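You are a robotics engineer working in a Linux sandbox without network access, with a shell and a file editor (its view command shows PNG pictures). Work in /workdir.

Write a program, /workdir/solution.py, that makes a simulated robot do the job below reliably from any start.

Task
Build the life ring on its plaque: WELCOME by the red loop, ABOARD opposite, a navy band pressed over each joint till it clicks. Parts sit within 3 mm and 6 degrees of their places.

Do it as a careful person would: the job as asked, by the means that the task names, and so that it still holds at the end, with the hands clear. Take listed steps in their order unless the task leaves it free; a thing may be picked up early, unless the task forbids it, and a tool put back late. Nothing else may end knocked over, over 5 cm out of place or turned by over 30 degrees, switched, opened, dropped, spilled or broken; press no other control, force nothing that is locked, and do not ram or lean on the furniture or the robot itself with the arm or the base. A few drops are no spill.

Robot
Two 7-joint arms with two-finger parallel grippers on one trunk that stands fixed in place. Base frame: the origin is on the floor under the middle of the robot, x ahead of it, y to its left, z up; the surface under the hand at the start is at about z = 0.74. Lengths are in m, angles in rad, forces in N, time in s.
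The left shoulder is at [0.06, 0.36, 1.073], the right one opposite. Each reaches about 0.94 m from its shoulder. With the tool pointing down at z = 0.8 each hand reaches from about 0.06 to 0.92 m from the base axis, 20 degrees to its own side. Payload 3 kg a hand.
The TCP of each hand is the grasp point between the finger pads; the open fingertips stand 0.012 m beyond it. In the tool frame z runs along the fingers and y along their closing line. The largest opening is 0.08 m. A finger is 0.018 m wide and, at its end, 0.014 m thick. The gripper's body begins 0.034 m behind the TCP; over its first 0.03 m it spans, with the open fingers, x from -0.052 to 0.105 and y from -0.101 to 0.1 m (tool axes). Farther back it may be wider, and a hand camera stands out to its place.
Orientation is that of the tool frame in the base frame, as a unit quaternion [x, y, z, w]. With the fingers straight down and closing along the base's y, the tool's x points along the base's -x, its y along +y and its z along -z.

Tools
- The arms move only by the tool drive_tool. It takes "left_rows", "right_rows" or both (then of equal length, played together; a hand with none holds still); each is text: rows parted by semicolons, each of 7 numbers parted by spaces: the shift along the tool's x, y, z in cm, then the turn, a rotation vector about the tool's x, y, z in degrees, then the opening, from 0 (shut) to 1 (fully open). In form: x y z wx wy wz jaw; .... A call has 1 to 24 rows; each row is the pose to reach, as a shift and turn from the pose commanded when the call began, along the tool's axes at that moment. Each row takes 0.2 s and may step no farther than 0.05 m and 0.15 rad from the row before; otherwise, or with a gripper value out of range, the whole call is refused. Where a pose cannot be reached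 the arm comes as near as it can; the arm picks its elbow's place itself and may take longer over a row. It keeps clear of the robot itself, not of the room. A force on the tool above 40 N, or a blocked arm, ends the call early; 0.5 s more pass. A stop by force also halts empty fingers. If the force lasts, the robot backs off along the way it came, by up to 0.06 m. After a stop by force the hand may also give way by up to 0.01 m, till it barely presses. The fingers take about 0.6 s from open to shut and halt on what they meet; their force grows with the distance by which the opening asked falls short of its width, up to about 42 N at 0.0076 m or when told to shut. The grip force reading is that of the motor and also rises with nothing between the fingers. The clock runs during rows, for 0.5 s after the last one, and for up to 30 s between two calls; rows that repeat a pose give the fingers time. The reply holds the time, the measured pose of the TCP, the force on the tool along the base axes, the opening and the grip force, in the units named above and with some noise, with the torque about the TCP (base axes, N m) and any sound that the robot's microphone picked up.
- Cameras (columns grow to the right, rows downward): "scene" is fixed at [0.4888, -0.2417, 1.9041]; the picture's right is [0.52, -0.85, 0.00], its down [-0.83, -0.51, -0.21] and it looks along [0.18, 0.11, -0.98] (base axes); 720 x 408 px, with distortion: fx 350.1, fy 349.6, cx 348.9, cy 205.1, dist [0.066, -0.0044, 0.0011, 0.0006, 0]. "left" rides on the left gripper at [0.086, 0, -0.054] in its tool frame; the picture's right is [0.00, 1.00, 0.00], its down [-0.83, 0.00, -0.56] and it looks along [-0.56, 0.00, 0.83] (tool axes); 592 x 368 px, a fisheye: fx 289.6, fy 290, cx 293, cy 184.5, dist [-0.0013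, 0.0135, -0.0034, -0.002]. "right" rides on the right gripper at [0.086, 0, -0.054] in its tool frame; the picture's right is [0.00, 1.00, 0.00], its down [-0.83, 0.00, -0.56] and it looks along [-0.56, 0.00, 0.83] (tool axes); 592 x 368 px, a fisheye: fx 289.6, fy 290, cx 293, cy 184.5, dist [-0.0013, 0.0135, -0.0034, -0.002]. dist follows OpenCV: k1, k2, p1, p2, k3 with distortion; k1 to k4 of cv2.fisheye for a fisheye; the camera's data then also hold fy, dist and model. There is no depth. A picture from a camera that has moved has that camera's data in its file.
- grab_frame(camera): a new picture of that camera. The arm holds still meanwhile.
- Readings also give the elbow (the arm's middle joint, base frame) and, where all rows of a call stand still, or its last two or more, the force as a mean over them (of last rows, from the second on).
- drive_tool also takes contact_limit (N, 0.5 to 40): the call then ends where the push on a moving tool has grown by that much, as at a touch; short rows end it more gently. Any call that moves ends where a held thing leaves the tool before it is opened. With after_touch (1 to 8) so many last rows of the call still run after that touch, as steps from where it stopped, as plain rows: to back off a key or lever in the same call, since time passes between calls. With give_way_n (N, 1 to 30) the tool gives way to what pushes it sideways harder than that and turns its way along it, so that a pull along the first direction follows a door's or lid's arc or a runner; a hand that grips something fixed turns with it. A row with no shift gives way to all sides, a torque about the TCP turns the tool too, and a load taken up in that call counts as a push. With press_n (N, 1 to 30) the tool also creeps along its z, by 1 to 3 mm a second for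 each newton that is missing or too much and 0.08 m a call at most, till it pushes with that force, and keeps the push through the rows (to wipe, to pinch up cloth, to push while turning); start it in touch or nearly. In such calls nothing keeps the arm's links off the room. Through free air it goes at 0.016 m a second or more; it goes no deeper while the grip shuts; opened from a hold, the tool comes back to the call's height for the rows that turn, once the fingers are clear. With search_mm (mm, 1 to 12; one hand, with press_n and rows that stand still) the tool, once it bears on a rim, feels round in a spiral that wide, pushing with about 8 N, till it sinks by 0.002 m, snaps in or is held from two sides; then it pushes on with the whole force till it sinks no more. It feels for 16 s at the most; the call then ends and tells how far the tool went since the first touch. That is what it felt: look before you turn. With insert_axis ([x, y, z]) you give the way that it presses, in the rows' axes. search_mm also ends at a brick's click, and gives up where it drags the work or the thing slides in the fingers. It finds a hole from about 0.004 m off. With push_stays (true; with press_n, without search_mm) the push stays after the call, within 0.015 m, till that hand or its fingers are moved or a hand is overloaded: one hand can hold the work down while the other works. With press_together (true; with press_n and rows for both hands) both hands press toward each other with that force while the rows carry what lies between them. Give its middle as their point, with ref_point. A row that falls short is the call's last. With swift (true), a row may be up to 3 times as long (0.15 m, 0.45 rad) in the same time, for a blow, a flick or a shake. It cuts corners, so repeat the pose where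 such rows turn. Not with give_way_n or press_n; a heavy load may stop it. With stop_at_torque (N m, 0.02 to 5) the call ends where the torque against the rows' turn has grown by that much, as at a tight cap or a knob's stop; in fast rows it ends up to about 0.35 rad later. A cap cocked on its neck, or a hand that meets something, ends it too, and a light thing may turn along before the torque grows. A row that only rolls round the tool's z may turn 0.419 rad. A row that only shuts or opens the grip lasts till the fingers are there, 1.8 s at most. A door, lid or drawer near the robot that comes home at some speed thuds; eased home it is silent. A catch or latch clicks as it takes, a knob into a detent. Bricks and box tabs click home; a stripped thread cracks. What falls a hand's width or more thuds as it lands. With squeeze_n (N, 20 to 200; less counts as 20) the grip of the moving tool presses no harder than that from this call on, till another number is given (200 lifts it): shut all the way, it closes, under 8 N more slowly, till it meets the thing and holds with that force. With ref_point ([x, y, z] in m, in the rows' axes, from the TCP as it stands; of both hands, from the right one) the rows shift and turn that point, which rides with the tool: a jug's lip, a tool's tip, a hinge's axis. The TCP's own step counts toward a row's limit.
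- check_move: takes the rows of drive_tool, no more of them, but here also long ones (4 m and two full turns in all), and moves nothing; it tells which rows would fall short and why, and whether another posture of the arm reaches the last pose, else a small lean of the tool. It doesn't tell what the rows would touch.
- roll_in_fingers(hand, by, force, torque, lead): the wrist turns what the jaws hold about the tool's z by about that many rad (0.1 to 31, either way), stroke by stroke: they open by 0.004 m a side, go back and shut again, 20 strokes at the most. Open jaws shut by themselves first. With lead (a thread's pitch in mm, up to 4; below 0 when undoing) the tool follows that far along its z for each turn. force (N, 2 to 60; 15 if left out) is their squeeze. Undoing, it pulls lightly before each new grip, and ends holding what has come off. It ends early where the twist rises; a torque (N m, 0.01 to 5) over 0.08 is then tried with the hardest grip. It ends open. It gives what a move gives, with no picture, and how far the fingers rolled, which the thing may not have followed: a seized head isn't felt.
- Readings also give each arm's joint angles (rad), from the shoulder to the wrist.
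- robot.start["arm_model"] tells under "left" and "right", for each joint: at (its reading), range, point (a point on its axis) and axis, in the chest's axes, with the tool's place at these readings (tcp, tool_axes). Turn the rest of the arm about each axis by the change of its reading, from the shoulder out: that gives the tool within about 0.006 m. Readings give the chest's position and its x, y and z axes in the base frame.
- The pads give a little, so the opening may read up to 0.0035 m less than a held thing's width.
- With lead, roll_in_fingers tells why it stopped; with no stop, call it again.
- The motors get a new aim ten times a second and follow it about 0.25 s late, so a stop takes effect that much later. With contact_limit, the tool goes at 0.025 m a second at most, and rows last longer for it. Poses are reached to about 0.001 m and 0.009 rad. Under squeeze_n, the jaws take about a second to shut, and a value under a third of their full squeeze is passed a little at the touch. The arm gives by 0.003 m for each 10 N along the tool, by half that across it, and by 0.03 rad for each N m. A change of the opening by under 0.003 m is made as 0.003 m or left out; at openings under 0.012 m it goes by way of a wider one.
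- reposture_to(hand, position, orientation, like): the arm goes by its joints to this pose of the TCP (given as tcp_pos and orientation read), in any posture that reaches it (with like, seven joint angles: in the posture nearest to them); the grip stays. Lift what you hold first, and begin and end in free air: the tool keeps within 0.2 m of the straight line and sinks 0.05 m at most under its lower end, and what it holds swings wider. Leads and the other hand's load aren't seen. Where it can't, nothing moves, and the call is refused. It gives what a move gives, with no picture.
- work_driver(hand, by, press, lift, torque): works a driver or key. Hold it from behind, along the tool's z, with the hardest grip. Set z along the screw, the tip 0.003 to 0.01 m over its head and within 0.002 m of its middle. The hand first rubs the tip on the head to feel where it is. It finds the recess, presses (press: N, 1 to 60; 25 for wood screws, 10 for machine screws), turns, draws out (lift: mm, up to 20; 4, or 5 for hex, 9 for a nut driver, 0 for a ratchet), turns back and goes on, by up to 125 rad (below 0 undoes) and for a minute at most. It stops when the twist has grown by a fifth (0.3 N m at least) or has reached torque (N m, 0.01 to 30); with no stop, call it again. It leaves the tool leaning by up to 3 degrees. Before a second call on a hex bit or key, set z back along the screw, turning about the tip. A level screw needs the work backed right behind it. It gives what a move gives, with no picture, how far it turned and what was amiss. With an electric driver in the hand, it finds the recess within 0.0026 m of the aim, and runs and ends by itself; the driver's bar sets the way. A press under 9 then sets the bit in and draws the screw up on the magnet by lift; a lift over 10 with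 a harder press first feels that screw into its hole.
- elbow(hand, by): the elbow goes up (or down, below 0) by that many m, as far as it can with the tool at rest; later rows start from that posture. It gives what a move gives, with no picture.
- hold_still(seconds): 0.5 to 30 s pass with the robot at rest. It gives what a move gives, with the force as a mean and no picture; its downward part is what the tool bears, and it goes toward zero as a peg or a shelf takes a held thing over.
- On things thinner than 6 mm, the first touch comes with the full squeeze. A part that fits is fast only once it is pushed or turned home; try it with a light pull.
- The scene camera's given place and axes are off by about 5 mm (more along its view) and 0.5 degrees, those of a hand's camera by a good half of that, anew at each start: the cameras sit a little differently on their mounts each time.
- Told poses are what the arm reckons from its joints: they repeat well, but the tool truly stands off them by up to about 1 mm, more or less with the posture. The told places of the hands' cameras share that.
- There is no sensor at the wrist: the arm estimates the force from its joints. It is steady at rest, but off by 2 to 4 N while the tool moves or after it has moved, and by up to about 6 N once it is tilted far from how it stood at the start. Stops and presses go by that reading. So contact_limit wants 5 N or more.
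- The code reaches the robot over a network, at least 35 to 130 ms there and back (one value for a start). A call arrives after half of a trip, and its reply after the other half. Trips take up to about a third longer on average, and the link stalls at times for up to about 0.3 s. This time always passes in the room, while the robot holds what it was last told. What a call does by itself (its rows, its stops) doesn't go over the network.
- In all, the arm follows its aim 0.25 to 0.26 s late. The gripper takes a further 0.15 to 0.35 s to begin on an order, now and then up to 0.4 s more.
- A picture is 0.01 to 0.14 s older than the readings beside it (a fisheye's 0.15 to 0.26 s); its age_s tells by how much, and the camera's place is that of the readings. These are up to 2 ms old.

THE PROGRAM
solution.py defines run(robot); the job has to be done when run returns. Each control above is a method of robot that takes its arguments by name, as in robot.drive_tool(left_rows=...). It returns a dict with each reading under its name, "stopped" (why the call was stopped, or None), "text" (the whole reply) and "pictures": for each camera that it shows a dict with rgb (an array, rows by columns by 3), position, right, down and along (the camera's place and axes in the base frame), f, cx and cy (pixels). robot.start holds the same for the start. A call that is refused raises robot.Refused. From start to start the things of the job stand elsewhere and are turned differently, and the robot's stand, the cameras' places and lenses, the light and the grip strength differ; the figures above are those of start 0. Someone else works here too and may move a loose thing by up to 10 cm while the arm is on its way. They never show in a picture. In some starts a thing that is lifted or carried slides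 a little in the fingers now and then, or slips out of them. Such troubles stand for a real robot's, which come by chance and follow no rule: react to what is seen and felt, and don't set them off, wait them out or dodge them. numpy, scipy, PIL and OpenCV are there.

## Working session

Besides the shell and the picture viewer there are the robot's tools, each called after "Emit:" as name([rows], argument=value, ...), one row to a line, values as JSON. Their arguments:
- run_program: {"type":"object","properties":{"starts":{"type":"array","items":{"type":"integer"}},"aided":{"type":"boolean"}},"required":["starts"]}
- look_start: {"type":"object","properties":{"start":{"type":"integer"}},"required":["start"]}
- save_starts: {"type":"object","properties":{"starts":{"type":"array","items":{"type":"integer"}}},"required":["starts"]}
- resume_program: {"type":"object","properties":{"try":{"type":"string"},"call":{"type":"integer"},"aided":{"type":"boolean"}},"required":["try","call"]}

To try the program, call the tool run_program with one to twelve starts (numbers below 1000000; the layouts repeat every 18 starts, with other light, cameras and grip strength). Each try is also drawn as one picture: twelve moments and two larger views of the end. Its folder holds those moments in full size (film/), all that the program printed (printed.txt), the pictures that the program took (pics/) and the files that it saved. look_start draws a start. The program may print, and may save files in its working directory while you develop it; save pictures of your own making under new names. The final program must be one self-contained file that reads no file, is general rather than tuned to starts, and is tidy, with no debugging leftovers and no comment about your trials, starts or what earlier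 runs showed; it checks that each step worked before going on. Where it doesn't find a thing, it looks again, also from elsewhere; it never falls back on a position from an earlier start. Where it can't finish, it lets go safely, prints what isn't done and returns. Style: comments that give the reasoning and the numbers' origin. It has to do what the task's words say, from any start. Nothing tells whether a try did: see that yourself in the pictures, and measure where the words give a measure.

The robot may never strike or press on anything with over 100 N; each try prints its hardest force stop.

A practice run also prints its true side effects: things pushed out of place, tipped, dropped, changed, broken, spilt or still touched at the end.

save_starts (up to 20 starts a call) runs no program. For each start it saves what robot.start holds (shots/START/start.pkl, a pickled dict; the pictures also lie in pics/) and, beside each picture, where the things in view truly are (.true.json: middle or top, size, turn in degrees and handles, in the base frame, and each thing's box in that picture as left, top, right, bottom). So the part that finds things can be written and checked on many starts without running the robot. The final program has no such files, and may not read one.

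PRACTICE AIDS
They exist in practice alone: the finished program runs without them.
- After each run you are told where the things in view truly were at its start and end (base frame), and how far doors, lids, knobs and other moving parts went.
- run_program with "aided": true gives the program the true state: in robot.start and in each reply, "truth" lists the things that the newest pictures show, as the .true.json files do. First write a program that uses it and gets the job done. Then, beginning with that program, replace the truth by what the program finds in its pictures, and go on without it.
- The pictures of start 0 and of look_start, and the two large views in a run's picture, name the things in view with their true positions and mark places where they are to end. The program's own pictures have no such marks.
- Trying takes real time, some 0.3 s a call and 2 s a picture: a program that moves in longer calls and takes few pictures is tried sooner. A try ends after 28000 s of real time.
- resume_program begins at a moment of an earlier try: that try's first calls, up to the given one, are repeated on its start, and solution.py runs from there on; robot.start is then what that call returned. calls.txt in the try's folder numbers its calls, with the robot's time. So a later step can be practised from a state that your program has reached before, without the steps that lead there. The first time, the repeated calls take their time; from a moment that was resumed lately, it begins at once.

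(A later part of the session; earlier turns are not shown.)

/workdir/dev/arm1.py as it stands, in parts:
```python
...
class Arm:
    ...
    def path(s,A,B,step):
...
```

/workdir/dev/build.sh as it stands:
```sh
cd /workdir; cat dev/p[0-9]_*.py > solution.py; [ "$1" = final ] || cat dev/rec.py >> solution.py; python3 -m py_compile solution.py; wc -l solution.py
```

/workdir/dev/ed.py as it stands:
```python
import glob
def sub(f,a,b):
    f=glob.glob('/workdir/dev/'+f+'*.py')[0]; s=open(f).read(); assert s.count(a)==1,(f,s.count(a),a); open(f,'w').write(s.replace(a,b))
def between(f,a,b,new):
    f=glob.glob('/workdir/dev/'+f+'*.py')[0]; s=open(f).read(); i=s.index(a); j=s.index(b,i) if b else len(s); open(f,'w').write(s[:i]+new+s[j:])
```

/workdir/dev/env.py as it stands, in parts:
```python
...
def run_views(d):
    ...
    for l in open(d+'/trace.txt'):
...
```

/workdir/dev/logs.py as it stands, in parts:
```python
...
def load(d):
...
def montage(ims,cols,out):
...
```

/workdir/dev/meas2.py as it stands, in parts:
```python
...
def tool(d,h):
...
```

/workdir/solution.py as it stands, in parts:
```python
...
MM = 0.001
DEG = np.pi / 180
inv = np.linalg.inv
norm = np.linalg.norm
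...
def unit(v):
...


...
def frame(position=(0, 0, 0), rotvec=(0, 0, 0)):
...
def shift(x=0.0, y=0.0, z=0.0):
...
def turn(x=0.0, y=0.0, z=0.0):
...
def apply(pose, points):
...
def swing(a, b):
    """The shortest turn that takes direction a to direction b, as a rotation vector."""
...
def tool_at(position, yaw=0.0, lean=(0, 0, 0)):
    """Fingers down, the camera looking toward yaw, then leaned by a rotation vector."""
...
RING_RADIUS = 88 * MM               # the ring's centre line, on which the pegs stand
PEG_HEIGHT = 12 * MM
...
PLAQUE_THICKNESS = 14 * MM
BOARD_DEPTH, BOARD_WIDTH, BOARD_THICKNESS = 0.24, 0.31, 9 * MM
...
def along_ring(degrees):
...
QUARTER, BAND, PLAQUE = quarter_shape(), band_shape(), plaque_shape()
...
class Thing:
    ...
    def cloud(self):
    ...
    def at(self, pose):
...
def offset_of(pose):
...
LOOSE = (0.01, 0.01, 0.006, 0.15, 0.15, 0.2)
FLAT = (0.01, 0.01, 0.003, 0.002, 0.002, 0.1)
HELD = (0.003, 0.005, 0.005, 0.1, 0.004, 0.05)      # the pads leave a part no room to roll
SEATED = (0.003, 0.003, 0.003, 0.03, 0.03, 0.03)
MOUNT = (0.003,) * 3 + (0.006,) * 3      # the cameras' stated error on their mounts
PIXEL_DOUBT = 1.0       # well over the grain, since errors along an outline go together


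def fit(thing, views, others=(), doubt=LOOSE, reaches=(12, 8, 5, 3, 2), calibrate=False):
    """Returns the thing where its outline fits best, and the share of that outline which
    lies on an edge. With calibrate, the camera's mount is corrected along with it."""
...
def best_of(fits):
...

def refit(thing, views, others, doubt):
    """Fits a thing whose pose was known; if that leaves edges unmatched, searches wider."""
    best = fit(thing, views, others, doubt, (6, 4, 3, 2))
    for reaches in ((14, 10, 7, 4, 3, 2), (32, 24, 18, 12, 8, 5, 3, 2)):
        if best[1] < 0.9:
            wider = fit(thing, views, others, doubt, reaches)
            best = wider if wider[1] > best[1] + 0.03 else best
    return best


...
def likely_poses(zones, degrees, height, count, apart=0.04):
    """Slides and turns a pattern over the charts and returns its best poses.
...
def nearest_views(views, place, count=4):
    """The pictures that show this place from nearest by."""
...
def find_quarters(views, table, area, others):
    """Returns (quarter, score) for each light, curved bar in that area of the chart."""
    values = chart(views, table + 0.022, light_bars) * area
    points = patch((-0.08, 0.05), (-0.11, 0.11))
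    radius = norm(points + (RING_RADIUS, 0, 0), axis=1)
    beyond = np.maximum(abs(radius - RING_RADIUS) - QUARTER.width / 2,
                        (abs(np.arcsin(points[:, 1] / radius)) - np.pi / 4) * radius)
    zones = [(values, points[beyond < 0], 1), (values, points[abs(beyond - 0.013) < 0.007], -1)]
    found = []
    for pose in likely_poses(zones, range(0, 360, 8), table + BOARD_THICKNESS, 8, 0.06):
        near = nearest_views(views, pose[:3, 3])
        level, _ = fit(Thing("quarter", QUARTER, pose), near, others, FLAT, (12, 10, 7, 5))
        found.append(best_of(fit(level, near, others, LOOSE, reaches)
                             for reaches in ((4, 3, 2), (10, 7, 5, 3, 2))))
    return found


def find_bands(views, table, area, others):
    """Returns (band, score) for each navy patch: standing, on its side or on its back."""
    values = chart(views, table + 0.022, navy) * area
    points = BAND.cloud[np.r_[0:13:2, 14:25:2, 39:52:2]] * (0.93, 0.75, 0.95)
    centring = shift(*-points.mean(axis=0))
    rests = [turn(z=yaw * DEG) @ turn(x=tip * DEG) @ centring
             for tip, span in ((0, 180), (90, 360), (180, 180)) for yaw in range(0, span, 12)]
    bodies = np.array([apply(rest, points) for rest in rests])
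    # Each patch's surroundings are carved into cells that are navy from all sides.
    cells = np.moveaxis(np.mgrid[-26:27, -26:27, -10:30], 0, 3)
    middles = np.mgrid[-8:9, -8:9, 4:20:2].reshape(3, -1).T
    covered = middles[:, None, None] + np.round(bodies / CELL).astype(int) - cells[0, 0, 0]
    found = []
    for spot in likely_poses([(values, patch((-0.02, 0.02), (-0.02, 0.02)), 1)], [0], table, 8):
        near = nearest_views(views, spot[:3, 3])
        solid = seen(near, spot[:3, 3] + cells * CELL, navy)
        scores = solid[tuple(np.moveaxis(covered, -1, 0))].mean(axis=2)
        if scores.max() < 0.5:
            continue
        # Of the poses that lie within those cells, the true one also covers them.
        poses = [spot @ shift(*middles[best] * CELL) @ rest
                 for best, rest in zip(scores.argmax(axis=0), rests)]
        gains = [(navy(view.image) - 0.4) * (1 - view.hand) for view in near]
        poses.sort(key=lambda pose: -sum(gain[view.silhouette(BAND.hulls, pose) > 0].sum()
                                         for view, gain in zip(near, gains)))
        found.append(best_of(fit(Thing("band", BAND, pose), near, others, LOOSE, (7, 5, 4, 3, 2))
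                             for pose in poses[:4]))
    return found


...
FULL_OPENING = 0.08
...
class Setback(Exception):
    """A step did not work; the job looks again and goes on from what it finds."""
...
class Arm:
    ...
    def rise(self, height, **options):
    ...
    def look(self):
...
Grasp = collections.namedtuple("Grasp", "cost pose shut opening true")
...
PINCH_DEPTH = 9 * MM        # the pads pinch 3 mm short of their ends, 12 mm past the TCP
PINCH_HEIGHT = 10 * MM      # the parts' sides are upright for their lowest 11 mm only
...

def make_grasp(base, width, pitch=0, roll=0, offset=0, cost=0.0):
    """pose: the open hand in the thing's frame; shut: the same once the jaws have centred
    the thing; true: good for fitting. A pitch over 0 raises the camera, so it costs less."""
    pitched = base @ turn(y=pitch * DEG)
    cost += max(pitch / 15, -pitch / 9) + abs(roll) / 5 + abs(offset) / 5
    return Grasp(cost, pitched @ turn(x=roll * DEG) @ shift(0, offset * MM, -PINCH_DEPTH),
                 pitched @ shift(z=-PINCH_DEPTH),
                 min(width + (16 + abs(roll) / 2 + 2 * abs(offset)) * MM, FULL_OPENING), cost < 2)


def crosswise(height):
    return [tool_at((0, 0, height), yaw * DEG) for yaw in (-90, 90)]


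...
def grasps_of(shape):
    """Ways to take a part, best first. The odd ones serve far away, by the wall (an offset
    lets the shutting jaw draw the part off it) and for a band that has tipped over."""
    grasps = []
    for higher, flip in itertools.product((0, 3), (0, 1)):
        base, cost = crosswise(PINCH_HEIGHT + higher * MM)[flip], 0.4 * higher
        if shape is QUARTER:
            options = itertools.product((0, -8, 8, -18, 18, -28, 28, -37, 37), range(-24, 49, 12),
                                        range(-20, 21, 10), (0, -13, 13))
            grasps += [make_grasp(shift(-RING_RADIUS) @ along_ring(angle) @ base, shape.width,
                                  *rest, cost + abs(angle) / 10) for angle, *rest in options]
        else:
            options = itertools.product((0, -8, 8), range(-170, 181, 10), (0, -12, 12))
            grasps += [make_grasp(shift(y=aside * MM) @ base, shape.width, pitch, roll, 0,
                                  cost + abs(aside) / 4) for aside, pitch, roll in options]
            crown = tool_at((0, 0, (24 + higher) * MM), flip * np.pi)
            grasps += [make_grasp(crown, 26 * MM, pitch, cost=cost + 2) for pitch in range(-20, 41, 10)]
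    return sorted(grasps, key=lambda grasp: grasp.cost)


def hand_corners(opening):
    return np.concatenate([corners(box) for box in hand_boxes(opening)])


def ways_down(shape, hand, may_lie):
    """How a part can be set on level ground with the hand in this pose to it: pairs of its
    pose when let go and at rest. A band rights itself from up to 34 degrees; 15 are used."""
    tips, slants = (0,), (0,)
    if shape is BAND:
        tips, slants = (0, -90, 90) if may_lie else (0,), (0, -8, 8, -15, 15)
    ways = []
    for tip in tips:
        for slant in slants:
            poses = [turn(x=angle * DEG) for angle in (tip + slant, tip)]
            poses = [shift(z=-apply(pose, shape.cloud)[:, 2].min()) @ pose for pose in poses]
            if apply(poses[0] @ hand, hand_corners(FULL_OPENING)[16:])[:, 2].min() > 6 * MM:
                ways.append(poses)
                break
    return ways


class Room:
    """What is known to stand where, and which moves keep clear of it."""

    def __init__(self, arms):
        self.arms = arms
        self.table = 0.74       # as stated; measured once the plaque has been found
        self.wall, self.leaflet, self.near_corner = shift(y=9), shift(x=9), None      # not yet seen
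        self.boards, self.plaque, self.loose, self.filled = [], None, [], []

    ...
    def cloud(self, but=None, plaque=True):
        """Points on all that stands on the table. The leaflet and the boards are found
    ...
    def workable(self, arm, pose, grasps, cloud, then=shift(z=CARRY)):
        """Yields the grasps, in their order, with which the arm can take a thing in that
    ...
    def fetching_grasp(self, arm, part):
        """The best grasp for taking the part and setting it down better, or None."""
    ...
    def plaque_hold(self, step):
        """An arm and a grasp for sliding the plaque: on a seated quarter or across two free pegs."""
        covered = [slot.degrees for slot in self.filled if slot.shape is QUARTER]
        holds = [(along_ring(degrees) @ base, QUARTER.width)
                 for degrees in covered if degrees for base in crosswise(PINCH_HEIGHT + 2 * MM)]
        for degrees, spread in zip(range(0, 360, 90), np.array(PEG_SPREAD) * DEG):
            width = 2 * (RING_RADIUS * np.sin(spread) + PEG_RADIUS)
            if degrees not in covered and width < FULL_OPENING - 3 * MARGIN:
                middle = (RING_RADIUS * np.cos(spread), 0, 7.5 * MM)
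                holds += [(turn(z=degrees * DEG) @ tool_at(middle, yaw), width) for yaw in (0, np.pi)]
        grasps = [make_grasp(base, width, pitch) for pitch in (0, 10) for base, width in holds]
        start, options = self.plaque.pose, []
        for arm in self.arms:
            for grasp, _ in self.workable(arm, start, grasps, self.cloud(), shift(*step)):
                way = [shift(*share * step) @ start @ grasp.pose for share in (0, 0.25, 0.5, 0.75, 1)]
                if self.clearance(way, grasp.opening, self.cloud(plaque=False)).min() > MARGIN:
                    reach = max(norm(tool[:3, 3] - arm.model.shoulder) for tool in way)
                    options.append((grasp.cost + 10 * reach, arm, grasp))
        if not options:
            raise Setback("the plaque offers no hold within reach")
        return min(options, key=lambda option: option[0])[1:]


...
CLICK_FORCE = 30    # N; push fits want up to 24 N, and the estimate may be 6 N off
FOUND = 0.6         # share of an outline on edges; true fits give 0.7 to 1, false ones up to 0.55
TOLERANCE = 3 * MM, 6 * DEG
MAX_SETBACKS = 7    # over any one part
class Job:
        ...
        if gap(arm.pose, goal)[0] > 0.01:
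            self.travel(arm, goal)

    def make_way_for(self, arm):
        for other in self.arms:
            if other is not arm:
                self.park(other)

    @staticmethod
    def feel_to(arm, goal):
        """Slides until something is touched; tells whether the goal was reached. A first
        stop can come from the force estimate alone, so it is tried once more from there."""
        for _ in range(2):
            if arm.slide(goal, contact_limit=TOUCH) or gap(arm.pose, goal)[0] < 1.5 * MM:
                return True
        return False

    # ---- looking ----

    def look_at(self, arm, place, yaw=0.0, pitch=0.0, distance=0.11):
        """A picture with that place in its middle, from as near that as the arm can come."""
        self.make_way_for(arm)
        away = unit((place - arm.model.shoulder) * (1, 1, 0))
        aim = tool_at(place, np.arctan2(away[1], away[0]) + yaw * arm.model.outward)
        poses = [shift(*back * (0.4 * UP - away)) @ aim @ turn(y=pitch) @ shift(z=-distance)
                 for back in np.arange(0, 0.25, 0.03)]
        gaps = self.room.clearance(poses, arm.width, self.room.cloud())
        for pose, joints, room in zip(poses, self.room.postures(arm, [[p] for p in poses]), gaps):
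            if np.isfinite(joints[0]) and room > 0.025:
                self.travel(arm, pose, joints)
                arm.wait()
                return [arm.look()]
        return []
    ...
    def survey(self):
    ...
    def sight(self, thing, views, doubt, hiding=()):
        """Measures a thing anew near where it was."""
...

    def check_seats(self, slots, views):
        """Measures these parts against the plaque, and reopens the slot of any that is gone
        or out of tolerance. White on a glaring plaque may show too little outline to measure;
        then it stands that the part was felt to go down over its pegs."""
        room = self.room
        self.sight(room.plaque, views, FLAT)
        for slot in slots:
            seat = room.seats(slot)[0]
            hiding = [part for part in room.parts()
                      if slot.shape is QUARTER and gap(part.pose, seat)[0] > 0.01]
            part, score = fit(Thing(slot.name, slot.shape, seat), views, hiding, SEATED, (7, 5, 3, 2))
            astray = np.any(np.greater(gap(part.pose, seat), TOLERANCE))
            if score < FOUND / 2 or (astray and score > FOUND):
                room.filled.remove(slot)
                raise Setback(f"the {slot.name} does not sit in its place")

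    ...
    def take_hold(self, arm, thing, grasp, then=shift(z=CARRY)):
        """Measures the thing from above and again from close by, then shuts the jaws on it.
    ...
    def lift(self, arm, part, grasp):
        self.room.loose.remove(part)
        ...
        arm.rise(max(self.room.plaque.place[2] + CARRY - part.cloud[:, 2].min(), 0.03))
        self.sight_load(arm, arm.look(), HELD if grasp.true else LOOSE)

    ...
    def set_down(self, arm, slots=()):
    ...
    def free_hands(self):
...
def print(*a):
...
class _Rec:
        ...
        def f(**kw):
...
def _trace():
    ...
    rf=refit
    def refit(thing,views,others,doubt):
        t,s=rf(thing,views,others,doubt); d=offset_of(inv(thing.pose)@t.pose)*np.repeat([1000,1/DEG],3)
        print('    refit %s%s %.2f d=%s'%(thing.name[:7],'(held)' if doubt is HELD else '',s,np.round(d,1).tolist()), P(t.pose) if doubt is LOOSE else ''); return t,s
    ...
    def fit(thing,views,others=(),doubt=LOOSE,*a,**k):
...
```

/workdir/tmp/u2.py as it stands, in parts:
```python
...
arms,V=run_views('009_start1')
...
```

View /workdir/tmp/a.png

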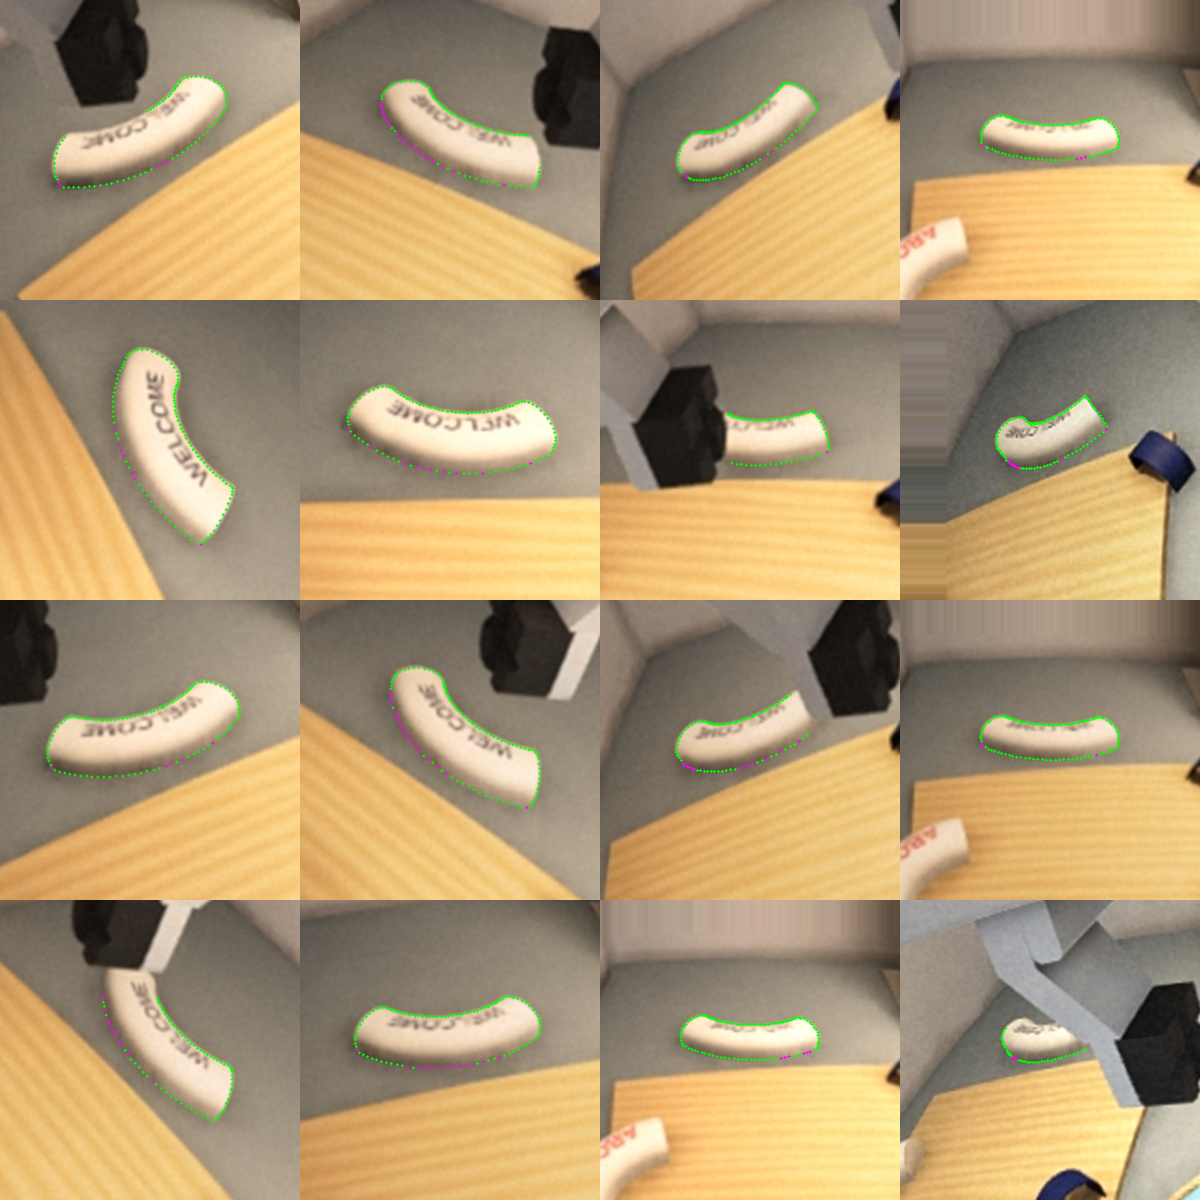

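```bash
cd /workdir && cat > tmp/e.py <<'E'
import sys; sys.path.insert(0,'dev')
from ed import *
between('p4','''    found = []
    for pose in likely_poses(zones, range(0, 360, 8)''','def find_bands','''    found = []
    for pose in likely_poses(zones, range(0, 360, 8), table, 8, 0.06):
        # Its shaded foot shows poorly, so each ground on which it may lie is tried.
        near, fits = nearest_views(views, pose[:3, 3]), []
        for ground in (BOARD_THICKNESS, 0, PLAQUE_THICKNESS + PEG_HEIGHT / 2):
            guess = Thing("quarter", QUARTER, shift(z=ground) @ pose)
            level, _ = fit(guess, near, others, ON_GROUND, (12, 10, 7, 5))
            fits += [fit(level, near, others, LOOSE, reaches) for reaches in ((4, 3, 2), (10, 7, 5, 3, 2))]
            if best_of(fits)[1] > SURE:
                break
        found.append(best_of(fits))
    return found


''')
sub('p3','''FLAT = (0.01, 0.01, 0.003, 0.002, 0.002, 0.1)
''','''FLAT = (0.01, 0.01, 0.003, 0.002, 0.002, 0.1)
ON_GROUND = (0.01, 0.01, 0.0005, 0.002, 0.002, 0.1)
''')
sub('p3','''PIXEL_DOUBT = 1.0       # well over the grain, since errors along an outline go together
''','''PIXEL_DOUBT = 1.0       # well over the grain, since errors along an outline go together

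# Shares of an outline that lie on edges. True fits give 0.7 to 1; from afar, false ones up to 0.7.
FAINT, FOUND, SURE = 0.4, 0.6, 0.8
''')
sub('p7','''FOUND = 0.6         # share of an outline on edges; true fits give 0.7 to 1, false ones up to 0.55
''','')
between('p6','def make_grasp','def crosswise','''def make_grasp(base, width, pitch=0, roll=0, twist=0, offset=0, cost=0.0):
    """pose: the open hand in the thing's frame; shut: the same once the jaws have centred and
    squared the thing; true: good for fitting. A pitch over 0 raises the camera, so it costs less."""
    cost += max(pitch / 15, -pitch / 9) + abs(roll) / 5 + abs(twist) / 7 + abs(offset) / 5
    askew = turn(z=twist * DEG) @ turn(y=pitch * DEG) @ turn(x=roll * DEG)
    opening = width + (16 + abs(roll) / 2 + abs(twist) / 2 + 2 * abs(offset)) * MM
    return Grasp(cost, base @ askew @ shift(0, offset * MM, -PINCH_DEPTH),
                 base @ turn(y=pitch * DEG) @ shift(z=-PINCH_DEPTH), min(opening, FULL_OPENING), cost < 2)


''')
sub('p6','range(-20, 21, 10), (0, -13, 13))','range(-20, 21, 10), (0,), (0, -13, 13))')
sub('p6','shape.width, pitch, roll, 0,\n','shape.width, pitch, roll, 0, 0,\n')
E
python3 tmp/e.py && python3 tmp/u2.py | grep -v float && sh dev/build.sh && cat >> solution.py <<'E'
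def _run(robot):
    job=Job(robot); job.survey(); room=job.room; arm=job.arms[1]
    part=min([p for p in room.loose if p.shape is QUARTER],key=lambda p:norm(p.place-arm.model.shoulder))
    g=room.fetching_grasp(arm,part); job.take_hold(arm,part,g); job.lift(arm,part,g); job.set_down(arm)
    for angle,twist,pitch,h in ((0,30,0,0),(0,30,36,3),(18,-30,24,3),(18,30,24,3),(28,-30,36,3),(28,-15,24,3),(37,-30,24,3),(37,-15,36,3),(0,15,48,3),(28,-30,-24,3)):
        part=room.loose[-1]
        try:
            job.sight(part,job.look_at(arm,part.place),LOOSE)
            gs=[make_grasp(shift(-RING_RADIUS)@along_ring(s*angle)@b,0.044,pitch,0,s*twist,0,2) for s in (1,-1) for b in crosswise(PINCH_HEIGHT+h*MM)]
            g=next(room.workable(arm,part.pose,gs,room.cloud()),(None,))[0]
            if not g: print('T',angle,twist,pitch,'infeasible'); continue
            if not job.take_hold(arm,part,g): print('T infeasible2'); continue
            w=arm.width
            room.loose.remove(part); arm.rise(0.055); v=arm.look()
            fits=[refit(part.at(arm.pose@inv(p)),[v],(),LOOSE) for p in (g.shut,g.pose)]
            held,sc=best_of(fits); arm.load=held.at(inv(arm.pose)@held.pose)
            print('T',angle,twist,pitch,'w',w,arm.width,[round(f[1],2) for f in fits],'from shut',np.round(offset_of(g.shut@arm.load.pose)*np.repeat([1000,1/DEG],3),1).tolist())
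            job.set_down(arm)
        except Setback as e:
            print('T',angle,twist,pitch,e); job.free_hands(); job.survey()
            room.loose.sort(key=lambda p:-norm(p.place-arm.model.shoulder)-(p.shape is BAND))
E
```

```text
  from truth [901.4, 328.1, 739.5] [-1.0, 0.4, 177.7] 0.87
  found [902.5, 328.1, 744.6] [20.7, 0.3, 175.5] 0.66
  found [928.2, 385.0, 733.3] [26.9, 16.7, 134.0] 0.54
  from truth [901.6, 327.4, 740.6] [2.5, 0.9, 177.4] 0.87
  found [901.6, 327.4, 740.7] [2.8, 0.8, 177.4] 0.88
  from truth [900.7, 327.6, 740.6] [-0.8, 0.4, 177.8] 0.89
  found [900.8, 327.6, 740.5] [-0.8, 0.4, 177.8] 0.89
  from truth [902.1, 327.6, 739.6] [-0.2, 0.6, 177.7] 0.85
  found [902.1, 327.6, 739.6] [-0.2, 0.6, 177.7] 0.84
  found [925.8, 388.8, 740.1] [26.9, 11.3, 136.6] 0.55
1573 solution.py
```

Emit:
run_program(starts=[8], aided=true)

```text
start 8: the program ran to its end; ended at 176 s after 122 calls; force stops 0; side effects: none; picture: runs/010_start8/film.png
truly, at the start (base frame, m): round plaque middle [0.598, 0.056, 0.753], turned -88.0 degrees; welcome ring quarter middle [0.674, 0.53, 0.763], turned 100.0 degrees; aboard ring quarter middle [0.528, 0.512, 0.763], turned 94.0 degrees; plain ring quarter middle [0.655, -0.418, 0.763], turned 96.0 degrees; plain ring quarter middle [0.535, -0.409, 0.763], turned -69.0 degrees; navy band middle [0.7, 0.376, 0.765], turned -62.0 degrees; navy band middle [0.543, 0.273, 0.765], turned -47.0 degrees; navy band middle [0.737, -0.148, 0.761], turned -48.0 degrees; navy band middle [0.517, -0.172, 0.765], turned -138.0 degrees; life ring parts board middle [0.607, 0.421, 0.744], turned -76.0 degrees; life ring parts board middle [0.613, -0.283, 0.744], turned -88.0 degrees; leaflet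 middle [0.901, 0.127, 0.873], turned -92.0 degrees
truly, at the end (base frame, m): round plaque middle [0.598, 0.056, 0.753], turned -88.0 degrees; welcome ring quarter middle [0.674, 0.53, 0.763], turned 100.0 degrees; aboard ring quarter middle [0.528, 0.512, 0.763], turned 94.0 degrees; plain ring quarter middle [0.655, -0.418, 0.763], turned 96.0 degrees; plain ring quarter middle [0.411, -0.26, 0.754], turned -90.0 degrees; navy band middle [0.7, 0.376, 0.765], turned -62.0 degrees; navy band middle [0.543, 0.273, 0.765], turned -47.0 degrees; navy band middle [0.737, -0.148, 0.761], turned -48.0 degrees; navy band middle [0.517, -0.172, 0.765], turned -138.0 degrees; life ring parts board middle [0.613, -0.283, 0.744], turned -88.0 degrees; life ring parts board middle [0.607, 0.421, 0.744], turned -76.0 degrees
truly, parts that move: left small pail handle turns from 0 (shut) to 266 (open) degrees: -0 at the start, -0 to -0 on the way, -0 at the end
T 0 30 0 infeasible
T 0 30 36 infeasible
T 18 -30 24 infeasible
T 18 30 24 infeasible
T 28 -30 36 infeasible
T 28 -15 24 w 0.0429 0.0415 [np.float64(1.0), np.float64(1.0)] from shut [0.2, 2.1, -7.0, 3.3, 11.0, 1.3]
T 37 -30 24 infeasible
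T 37 -15 36 w 0.0432 0.0432 [np.float64(0.8), np.float64(1.0)] from shut [1.7, -3.1, 0.5, -1.1, 1.2, -0.9]
T 0 15 48 infeasible
T 28 -30 -24 infeasible
```

Emit:
run_program(starts=[17], aided=true)

```text
start 17: the program ran to its end; ended at 166 s after 122 calls; force stops 0; side effects: none; picture: runs/011_start17/film.png
truly, at the start (base frame, m): round plaque middle [0.746, -0.06, 0.753], turned -88.0 degrees; welcome ring quarter middle [0.865, 0.424, 0.762], turned -136.0 degrees; aboard ring quarter middle [0.683, 0.393, 0.763], turned 56.0 degrees; plain ring quarter middle [0.864, -0.494, 0.763], turned -156.0 degrees; plain ring quarter middle [0.686, -0.503, 0.763], turned -96.0 degrees; navy band middle [0.83, 0.178, 0.761], turned -84.0 degrees; navy band middle [0.638, 0.184, 0.753], turned -80.0 degrees; navy band middle [0.892, -0.267, 0.765], turned -52.0 degrees; navy band middle [0.704, -0.268, 0.761], turned -56.0 degrees; life ring parts board middle [0.752, 0.325, 0.744], turned -80.0 degrees; life ring parts board middle [0.795, -0.375, 0.744], turned -96.0 degrees
truly, at the end (base frame, m): round plaque middle [0.746, -0.06, 0.753], turned -88.0 degrees; welcome ring quarter middle [0.865, 0.424, 0.762], turned -136.0 degrees; aboard ring quarter middle [0.683, 0.393, 0.763], turned 56.0 degrees; plain ring quarter middle [0.864, -0.494, 0.763], turned -156.0 degrees; plain ring quarter middle [0.541, -0.329, 0.754], turned -90.0 degrees; navy band middle [0.83, 0.178, 0.761], turned -84.0 degrees; navy band middle [0.638, 0.184, 0.753], turned -80.0 degrees; navy band middle [0.892, -0.267, 0.765], turned -52.0 degrees; navy band middle [0.704, -0.268, 0.761], turned -56.0 degrees; life ring parts board middle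 [0.795, -0.375, 0.744], turned -96.0 degrees; life ring parts board middle [0.752, 0.325, 0.744], turned -80.0 degrees
T 0 30 0 infeasible
T 0 30 36 infeasible
T 18 -30 24 infeasible
T 18 30 24 infeasible
T 28 -30 36 infeasible
T 28 -15 24 w 0.0422 0.04 [np.float64(0.98), np.float64(0.62)] from shut [0.2, 2.4, -6.7, -0.5, 11.0, 1.6]
T 37 -30 24 infeasible
T 37 -15 36 w 0.0429 0.0429 [np.float64(0.9), np.float64(1.0)] from shut [0.2, -3.9, -1.1, 0.0, 0.8, -2.7]
T 0 15 48 infeasible
T 28 -30 -24 infeasible
```

```bash
cd /workdir && cp solution.py tmp/exp_twist.py && cat > tmp/e.py <<'E'
import sys; sys.path.insert(0,'dev')
from ed import *
between('p6','def make_grasp','def hand_corners','''def make_grasp(base, width, cost=0.0, pitch=0, roll=0, twist=0, offset=0):
    """pose: the open hand in the thing's frame; shut: the same once the jaws have centred and
    squared the thing; true: good for fitting. Angles are in degrees, the offset is in mm.
    A pitch over 0 raises the camera, so it costs less."""
    cost += max(pitch / 15, -pitch / 9) + abs(roll) / 4 + abs(twist) / 7 + abs(offset) / 5
    askew = turn(z=twist * DEG) @ turn(y=pitch * DEG) @ turn(x=roll * DEG)
    opening = width + (16 + 0.5 * abs(roll) + 0.7 * abs(twist) + 2 * abs(offset)) * MM
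    return Grasp(cost, base @ askew @ shift(0, offset * MM, -PINCH_DEPTH),
                 base @ turn(y=pitch * DEG) @ shift(z=-PINCH_DEPTH),
                 min(opening, FULL_OPENING), cost < 2)


def crosswise(height):
    return [tool_at((0, 0, height), yaw * DEG) for yaw in (-90, 90)]


def quarter_grasps():
    """Far away the hand has to lean outward: a place near the end and a twist let it do so
    by pitch, which keeps both fingers low. An offset lets a jaw draw the part off the wall."""
    asides = (0, 0), (0, -13), (0, 13), (-14, 0), (14, 0), (-28, 0), (28, 0)
    for angle, (twist, offset), higher in itertools.product(
            (0, -8, 8, -18, 18, -28, 28, -37, 37), asides, (0, 1.5, 4)):
        bow = 0.006 * twist ** 2 * MM      # twisted jaws meet the arc's inner side first
        place = shift(-RING_RADIUS) @ along_ring(angle) @ shift(-bow)
        for base, pitch, roll in itertools.product(
                crosswise(PINCH_HEIGHT + higher * MM), range(-24, 49, 12), range(-18, 19, 9)):
            if abs(roll) <= 9 * higher:      # else the lower finger is in the ground
                yield make_grasp(place @ base, QUARTER.width, 0.3 * higher + abs(angle) / 10,
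                                 pitch, roll, twist, offset)


def band_grasps():
    """Across its legs, from any side since it may have tipped over; or along its crown."""
    for higher, aside, pitch, roll in itertools.product(
            (0, 1.5, 4), (0, -8, 8), range(-170, 181, 10), (0, -9, 9)):
        for base in crosswise(PINCH_HEIGHT + higher * MM):
            yield make_grasp(shift(y=aside * MM) @ base, BAND.width, 0.3 * higher + abs(aside) / 4,
                             pitch, roll)
    for yaw, pitch, twist in itertools.product((0, np.pi), range(-20, 51, 10), (0, -20, 20)):
        yield make_grasp(tool_at((0, 0, 24 * MM), yaw), 26 * MM, 2, pitch, 0, twist)


@functools.cache
def grasps_of(shape):
    """Ways to take a part, best first."""
    grasps = quarter_grasps() if shape is QUARTER else band_grasps()
    return sorted(grasps, key=lambda grasp: grasp.cost)


''')
sub('p6','make_grasp(base, width, pitch) for pitch','make_grasp(base, width, pitch=pitch) for pitch')
E
python3 tmp/e.py && cat > tmp/u3.py <<'E'
exec(open('/workdir/dev/env.py').read())
cv2.setNumThreads(1)
arms,V=run_views('009_start13'); arm=arms['left']; room=Room(list(arms.values()))
t0=time.time(); print(len(grasps_of(QUARTER)),len(grasps_of(BAND)),time.time()-t0)
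k=int(sys.argv[1])
cases=[(QUARTER,d,0.3,None) for d in (0.83,0.85,0.87)]+[(BAND,d,0.3,None) for d in (0.85,0.87)] if k==0 else [(QUARTER,d,y,w) for d,y,w in ((0.85,0.55,0.638),(0.83,0.55,0.638),(0.7,0.55,0.638),(0.83,0.45,0.538),(0.7,0.45,0.538))]
for shape,d,y,w in cases:
    room.wall=shift(y=w or 9); row=[]; t0=time.time()
    for yaw in range(0,360 if shape is QUARTER else 180,20):
        p=Thing('q',shape,frame((0.06+np.sqrt(d*d-(y-0.36)**2),y,0.74),(0,0,yaw*DEG))@shift(0.0094*(shape is QUARTER))); room.loose=[p]
        g=room.fetching_grasp(arm,p); row.append('%4.1f'%g.cost if g else '  --')
    print('Q' if shape is QUARTER else 'B',d,y,w,' '.join(row),'%.0fs'%(time.time()-t0),flush=True)
E
export OMP_NUM_THREADS=1 OPENBLAS_NUM_THREADS=1; python3 tmp/u3.py 0 > tmp/o1 & python3 tmp/u3.py 1; wait; cat tmp/o1
```

```text
7938 1992 0.9029803276062012
Q 0.85 0.55 0.638  5.3  8.6   --   --  6.5  3.6  2.4  1.6  3.6  5.7  8.7  9.7  7.7  6.1  4.2  1.6  2.4  3.4 41s
Q 0.83 0.55 0.638  4.4  6.6 10.6   --  6.5  3.6  2.4  1.3  1.6  3.5  3.5  4.2  5.4  6.0  3.4  1.6  1.6  2.4 22s
Q 0.7 0.55 0.638  0.0  0.0  0.8  1.8  3.6  3.6  1.8  0.8  0.0  0.0  0.0  0.0  1.6  2.6  2.6  1.6  0.0  0.0 2s
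Q 0.83 0.45 0.538  4.4  8.4   --   --  6.5  3.6  2.4  1.6  1.6  3.5  3.5  5.2  5.4  5.0  3.4  1.6  1.6  3.4 26s
Q 0.7 0.45 0.538  0.0  0.0  0.8  1.8  3.6  3.6  1.8  0.8  0.0  0.0  0.0  0.8  1.6  2.6  2.6  1.6  0.0  0.0 2s
7938 1992 0.7307794094085693
Q 0.83 0.3 None  5.3  3.4  2.7  2.1  0.8  0.8  0.8  1.6  3.4  3.5  2.4  2.1  1.3  0.8  1.6  1.6  2.4  3.4 3s
Q 0.85 0.3 None  6.6  4.7  3.5  2.6  1.6  1.6  1.6  3.6  5.7  7.4  4.9  3.6  2.7  1.6  1.6  2.4  3.4  4.4 9s
Q 0.87 0.3 None  9.4  5.7  4.5  3.4  2.4  2.4  3.6  4.9   --   --   --  5.5  4.7  3.5  2.4  3.4  4.4  6.5 41s
B 0.85 0.3 None  3.3  3.3  3.1  3.3  1.3  1.3  2.0  3.8  4.2 1s
B 0.87 0.3 None  4.0  4.0  5.3  3.8  2.0  2.0  3.1  4.7  5.3 2s
```

```bash
cd /workdir && sh dev/build.sh && cat >> solution.py <<'E'
def _run(robot):
    job=Job(robot); job.survey(); room=job.room; arm=job.arms[1]
    part=min([p for p in room.loose if p.shape is QUARTER],key=lambda p:norm(p.place-arm.model.shoulder))
    g=room.fetching_grasp(arm,part); job.take_hold(arm,part,g); job.lift(arm,part,g); job.set_down(arm)
    for angle,twist,pitch,roll,h in ((0,28,0,0,0),(0,28,36,0,1.5),(18,-28,24,0,0),(18,28,24,0,0),(28,-28,36,0,1.5),(28,-14,24,0,0),(37,-28,24,0,0),(37,-14,48,0,1.5),(28,0,24,0,0),(28,0,36,0,1.5),(28,-28,-24,0,0),(0,0,0,9,4),(18,-14,24,9,4),(37,0,12,0,0)):
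        part=room.loose[-1]
        try:
            job.sight(part,job.look_at(arm,part.place),LOOSE)
            gs=[make_grasp(shift(-RING_RADIUS)@along_ring(s*angle)@shift(-0.006*twist**2*MM)@b,0.044,2,pitch,roll,s*twist) for s in (1,-1) for b in crosswise(PINCH_HEIGHT+h*MM)]
            g=next(room.workable(arm,part.pose,gs,room.cloud()),(None,))[0]
            if not g: print('T',angle,twist,pitch,'infeasible'); continue
            if not job.take_hold(arm,part,g): print('T infeasible2'); continue
            w=arm.width
            room.loose.remove(part); arm.rise(0.055); v=arm.look()
            fits=[refit(part.at(arm.pose@inv(p)),[v],(),LOOSE) for p in (g.shut,g.pose)]
            held,sc=best_of(fits); arm.load=held.at(inv(arm.pose)@held.pose)
            print('T',angle,twist,pitch,roll,'w',w,arm.width,[float(round(f[1],2)) for f in fits],'from shut',np.round(offset_of(g.shut@arm.load.pose)*np.repeat([1000,1/DEG],3),1).tolist())
            job.set_down(arm)
        except Setback as e:
            print('T',angle,twist,pitch,e); job.free_hands(); job.survey()
            room.loose.sort(key=lambda p:-norm(p.place-arm.model.shoulder)-(p.shape is BAND))
E
```

```text
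1587 solution.py
```

Emit:
run_program(starts=[17], aided=true)

```text
start 17: the program crashed; ended at 121 s after 78 calls; force stops 0; side effects: ring right is still touched; picture: runs/012_start17/film.png
truly, at the start (base frame, m): round plaque middle [0.746, -0.06, 0.753], turned -88.0 degrees; welcome ring quarter middle [0.865, 0.424, 0.762], turned -136.0 degrees; aboard ring quarter middle [0.683, 0.393, 0.763], turned 56.0 degrees; plain ring quarter middle [0.864, -0.494, 0.763], turned -156.0 degrees; plain ring quarter middle [0.686, -0.503, 0.763], turned -96.0 degrees; navy band middle [0.83, 0.178, 0.761], turned -84.0 degrees; navy band middle [0.638, 0.184, 0.753], turned -80.0 degrees; navy band middle [0.892, -0.267, 0.765], turned -52.0 degrees; navy band middle [0.704, -0.268, 0.761], turned -56.0 degrees; life ring parts board middle [0.752, 0.325, 0.744], turned -80.0 degrees; life ring parts board middle [0.795, -0.375, 0.744], turned -96.0 degrees
truly, at the end (base frame, m): round plaque middle [0.746, -0.06, 0.753], turned -88.0 degrees; welcome ring quarter middle [0.865, 0.424, 0.762], turned -136.0 degrees; aboard ring quarter middle [0.683, 0.393, 0.763], turned 56.0 degrees; plain ring quarter middle [0.864, -0.494, 0.763], turned -156.0 degrees; plain ring quarter middle [0.54, -0.32, 0.82], turned -113.0 degrees; navy band middle [0.83, 0.178, 0.761], turned -84.0 degrees; navy band middle [0.638, 0.184, 0.753], turned -80.0 degrees; navy band middle [0.892, -0.267, 0.765], turned -52.0 degrees; navy band middle [0.704, -0.268, 0.761], turned -56.0 degrees; life ring parts board middle [0.795, -0.375, 0.744], turned -96.0 degrees; life ring parts board middle [0.752, 0.325, 0.744], turned -80.0 degrees
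T 0 28 0 0 w 0.0435 0.0435 [0.78, 0.27] from shut [-3.1, 6.8, 1.2, -1.3, -15.5, 4.7]
T 0 28 0 there is no place to set the plain quarter down
Traceback (most recent call last):
  File "solution.py", line 1605, in _run
    job.set_down(arm)
    ~~~~~~~~~~~~^^^^^
  File "solution.py", line 1580, in g
    out=f(self,*a,**k)
  File "solution.py", line 1363, in set_down
    tool, joints, part = self.room.resting_place(arm, slots)
                         ~~~~~~~~~~~~~~~~~~~~~~~^^^^^^^^^^^^
  File "solution.py", line 1103, in resting_place
    raise Setback(f"there is no place to set the {load.name} down")
<run_path>.Setback: there is no place to set the plain quarter down

During handling of the above exception, another exception occurred:

Traceback (most recent call last):
  File "solution.py", line 1560, in run
    _run(_Rec(robot))
    ~~~~^^^^^^^^^^^^^
  File "solution.py", line 1607, in _run
    print('T',angle,twist,pitch,e); job.free_hands(); job.survey()
                                    ~~~~~~~~~~~~~~^^
  File "solution.py", line 1495, in free_hands
    self.set_down(arm)
    ~~~~~~~~~~~~~^^^^^
  File "solution.py", line 1580, in g
    out=f(self,*a,**k)
  File "solution.py", line 1363, in set_down
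    tool, joints, part = self.room.resting_place(arm, slots)
                         ~~~~~~~~~~~~~~~~~~~~~~~^^^^^^^^^^^^
  File "solution.py", line 1103, in resting_place
    raise Setback(f"there is no place to set the {load.name} down")
<run_path>.Setback: there is no place to set the plain quarter down
```

```bash
cd /workdir && cat > tmp/u4.py <<'E'
exec(open('/workdir/dev/env.py').read())
arms,V=run_views(sys.argv[1]); ns=list(map(int,sys.argv[2:]))
W=[v for v in V if v.n in ns] if ns[0]>0 else V[ns[0]:]
print([v.n for v in W])
for v in W: print(v.n,[(t['name'][:7],t['centre'],t['yaw'],t['tilt']) for t in v.truth or [] if norm(np.array(t['centre'])-v.tool[:3,3])<0.13])
montage([v.rgb[::-1,::-1] for v in W],2,'tmp/a.png')
E
python3 tmp/u4.py 012* -2
```

```text
[73, 77]
73 [('plain r', [0.541, -0.33, 0.754], -90.0, 0)]
77 [('plain r', [0.54, -0.32, 0.809], -113.0, 0)]
```

View /workdir/tmp/a.png

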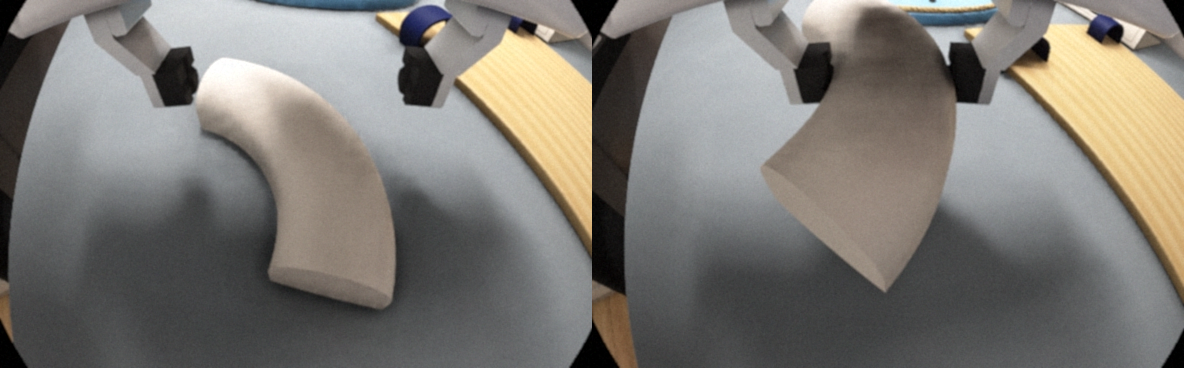

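```bash
cd /workdir && cat > tmp/e.py <<'E'
import sys; sys.path.insert(0,'dev')
from ed import *
between('p3','def refit(',None,'''def refit(guesses, views, others, doubts):
    """Fits a thing whose pose was known: first near the first guess, with the first doubt.
    While edges stay unmatched it searches wider, and takes only what fits clearly better."""
    searches = (6, 4, 3, 2), (14, 10, 7, 4, 3, 2), (32, 24, 18, 12, 8, 5, 3, 2)
    best = None, -1
    for doubt, reaches, guess in itertools.product(doubts, searches, guesses):
        found = fit(guess, views, others, doubt, reaches)
        best = found if found[1] > best[1] + 0.03 else best
        if best[1] > 0.9:
            break
    return best


''')
sub('p7','refit(thing, views, others, doubt)','refit([thing], views, others, [doubt])')
between('p7','    @staticmethod\n    def sight_load','    def check_seats','''    @staticmethod
    def sight_load(arm, view):
        """Measures how the part sits in the fingers, and returns it in the base frame.
        It may have slid along its own arc, or swung about the line between the pads."""
        load, pinch = arm.load, shift(z=PINCH_DEPTH)
        if not arm.holding:
            raise Setback(f"the {load.name} has left the fingers")
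        guesses = [load.at(arm.pose @ pinch @ turn(y=swung * DEG) @ inv(pinch) @ load.pose
                           @ shift(-RING_RADIUS) @ along_ring(slid))
                   for swung in (0, -20, 20) for slid in (0, -7, 7)]
        held, score = refit(guesses, [view], (), [HELD, LOOSE])
        if score < FOUND:
            raise Setback(f"the {held.name} has shifted in the fingers")
        arm.load = held.at(inv(arm.pose) @ held.pose)
        return held

''')
sub('p7','self.sight_load(arm, arm.look(), HELD if grasp.true else LOOSE)','self.sight_load(arm, arm.look())')
between('p6','def ways_down','class Room','''def ways_down(shape, hand, may_lie):
    """How a part can be set on level ground with the hand in this pose to it: pairs of its
    pose when let go and at rest. Both fingers are kept equally low, so a part that is askew in
    them settles when let go. A band rights itself from up to 34 degrees; 15 are used."""
    tips, slants = (0,), (0, -8, 8, -15, 15)
    if shape is BAND and may_lie:
        tips = 0, -90, 90
    ways = []
    for tip in tips:
        at_rest = turn(x=tip * DEG)
        closing = (at_rest @ hand)[:3, 1]
        level = unit(closing * (1, 1, 0))
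        for slant in slants:
            let_go = turn(*level * slant * DEG) @ turn(*swing(closing, level)) @ at_rest
            poses = [shift(z=-apply(pose, shape.cloud)[:, 2].min()) @ pose for pose in (let_go, at_rest)]
            if apply(poses[0] @ hand, hand_corners(FULL_OPENING)[16:])[:, 2].min() > 6 * MM:
                ways.append(poses)
                break
    return ways


''')
sub('rec','''    def refit(thing,views,others,doubt):
        t,s=rf(thing,views,others,doubt); d''','''    def refit(things,views,others,doubts):
        thing,doubt=things[0],doubts[0]
        t,s=rf(things,views,others,doubts); d''')
E
python3 tmp/e.py && sh dev/build.sh && cat > tmp/exp_tail.py <<'E'
def _run(robot):
    job=Job(robot); job.survey(); room=job.room; arm=job.arms[1]
    part=min([p for p in room.loose if p.shape is QUARTER],key=lambda p:norm(p.place-arm.model.shoulder))
    g=room.fetching_grasp(arm,part); job.take_hold(arm,part,g); job.lift(arm,part,g); job.set_down(arm)
    for angle,twist,pitch,roll,h in ((0,28,0,0,0),(0,28,36,0,1.5),(18,-28,24,0,0),(18,28,24,0,0),(28,-28,36,0,1.5),(28,-14,24,0,0),(37,-28,24,0,0),(37,-14,48,0,1.5),(28,0,24,0,0),(28,0,36,0,1.5),(28,-28,-24,0,0),(0,0,0,9,4),(18,-14,24,9,4),(37,0,12,0,0)):
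        part=room.loose[-1]
        try:
            job.sight(part,job.look_at(arm,part.place),LOOSE)
            gs=[make_grasp(shift(-RING_RADIUS)@along_ring(s*angle)@shift(-0.006*twist**2*MM)@b,0.044,2,pitch,roll,s*twist) for s in (1,-1) for b in crosswise(PINCH_HEIGHT+h*MM)]
            g=next(room.workable(arm,part.pose,gs,room.cloud()),(None,))[0]
            if not g: print('T',angle,twist,pitch,'infeasible'); continue
            if not job.take_hold(arm,part,g): print('T infeasible2'); continue
            w=arm.width; job.lift(arm,part,g)
            print('T',angle,twist,pitch,roll,'w',w,arm.width,'from shut',np.round(offset_of(g.shut@arm.load.pose)*np.repeat([1000,1/DEG],3),1).tolist(),[t['tilt'] for t in robot.truth if 'quarter' in t['name'] and t['centre'][2]>0.78])
            job.set_down(arm)
        except Setback as e:
            print('T',angle,twist,pitch,e); job.free_hands(); job.survey()
            room.loose.sort(key=lambda p:-norm(p.place-arm.model.shoulder)-(p.shape is BAND))
E
cat tmp/exp_tail.py >> solution.py
```

```text
1600 solution.py
```

Emit:
run_program(starts=[17], aided=true)

```text
start 17: the program ran to its end; ended at 365 s after 253 calls; force stops 1, the hardest at 40 N; side effects: none; picture: runs/013_start17/film.png
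truly, at the start (base frame, m): round plaque middle [0.746, -0.06, 0.753], turned -88.0 degrees; welcome ring quarter middle [0.865, 0.424, 0.762], turned -136.0 degrees; aboard ring quarter middle [0.683, 0.393, 0.763], turned 56.0 degrees; plain ring quarter middle [0.864, -0.494, 0.763], turned -156.0 degrees; plain ring quarter middle [0.686, -0.503, 0.763], turned -96.0 degrees; navy band middle [0.83, 0.178, 0.761], turned -84.0 degrees; navy band middle [0.638, 0.184, 0.753], turned -80.0 degrees; navy band middle [0.892, -0.267, 0.765], turned -52.0 degrees; navy band middle [0.704, -0.268, 0.761], turned -56.0 degrees; life ring parts board middle [0.752, 0.325, 0.744], turned -80.0 degrees; life ring parts board middle [0.795, -0.375, 0.744], turned -96.0 degrees
truly, at the end (base frame, m): round plaque middle [0.746, -0.06, 0.753], turned -88.0 degrees; welcome ring quarter middle [0.865, 0.424, 0.762], turned -136.0 degrees; aboard ring quarter middle [0.683, 0.393, 0.763], turned 56.0 degrees; plain ring quarter middle [0.864, -0.494, 0.763], turned -156.0 degrees; plain ring quarter middle [0.55, -0.338, 0.754], turned 0.0 degrees; navy band middle [0.83, 0.178, 0.761], turned -84.0 degrees; navy band middle [0.638, 0.184, 0.753], turned -80.0 degrees; navy band middle [0.892, -0.267, 0.765], turned -52.0 degrees; navy band middle [0.704, -0.268, 0.761], turned -56.0 degrees; life ring parts board middle [0.795, -0.375, 0.744], turned -96.0 degrees; life ring parts board middle [0.752, 0.325, 0.744], turned -80.0 degrees
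T infeasible2
T 0 28 36 infeasible
T 18 -28 24 0 w 0.0435 0.0435 from shut [-3.7, -2.9, -2.7, 2.1, 0.0, -1.8] [0]
T 18 28 24 0 w 0.0442 0.0442 from shut [-3.9, 6.4, -0.6, -0.2, -0.0, 5.5] [1]
T 28 -28 36 0 w 0.0435 0.0435 from shut [-1.7, -9.5, 7.7, -10.4, 0.6, -1.4] [0]
T 28 -14 24 0 w 0.0442 0.0442 from shut [1.1, -5.1, 0.0, 0.3, 0.0, -1.5] [0]
T infeasible2
T 37 -14 48 0 w 0.0432 0.0432 from shut [0.6, 4.7, -1.1, -0.2, 0.1, 1.9] [0]
T 28 0 24 0 w 0.0429 0.0429 from shut [2.7, 2.0, -0.8, -0.0, -0.0, 3.0] [1]
T 28 0 36 0 w 0.0438 0.0438 from shut [0.7, -0.1, 0.7, -0.3, 0.0, 0.3] [0]
T 28 -28 -24 0 w 0.0442 0.0442 from shut [-2.4, -7.0, -0.9, 0.5, 0.1, -2.0] [0]
T 0 0 0 9 w 0.0429 0.0429 from shut [1.6, 0.1, 0.2, -0.0, -8.9, -0.1] [0]
T 18 -14 24 infeasible
T 37 0 12 0 w 0.0435 0.0435 from shut [0.6, -0.2, -0.9, 1.0, -0.0, -0.4] [1]
```

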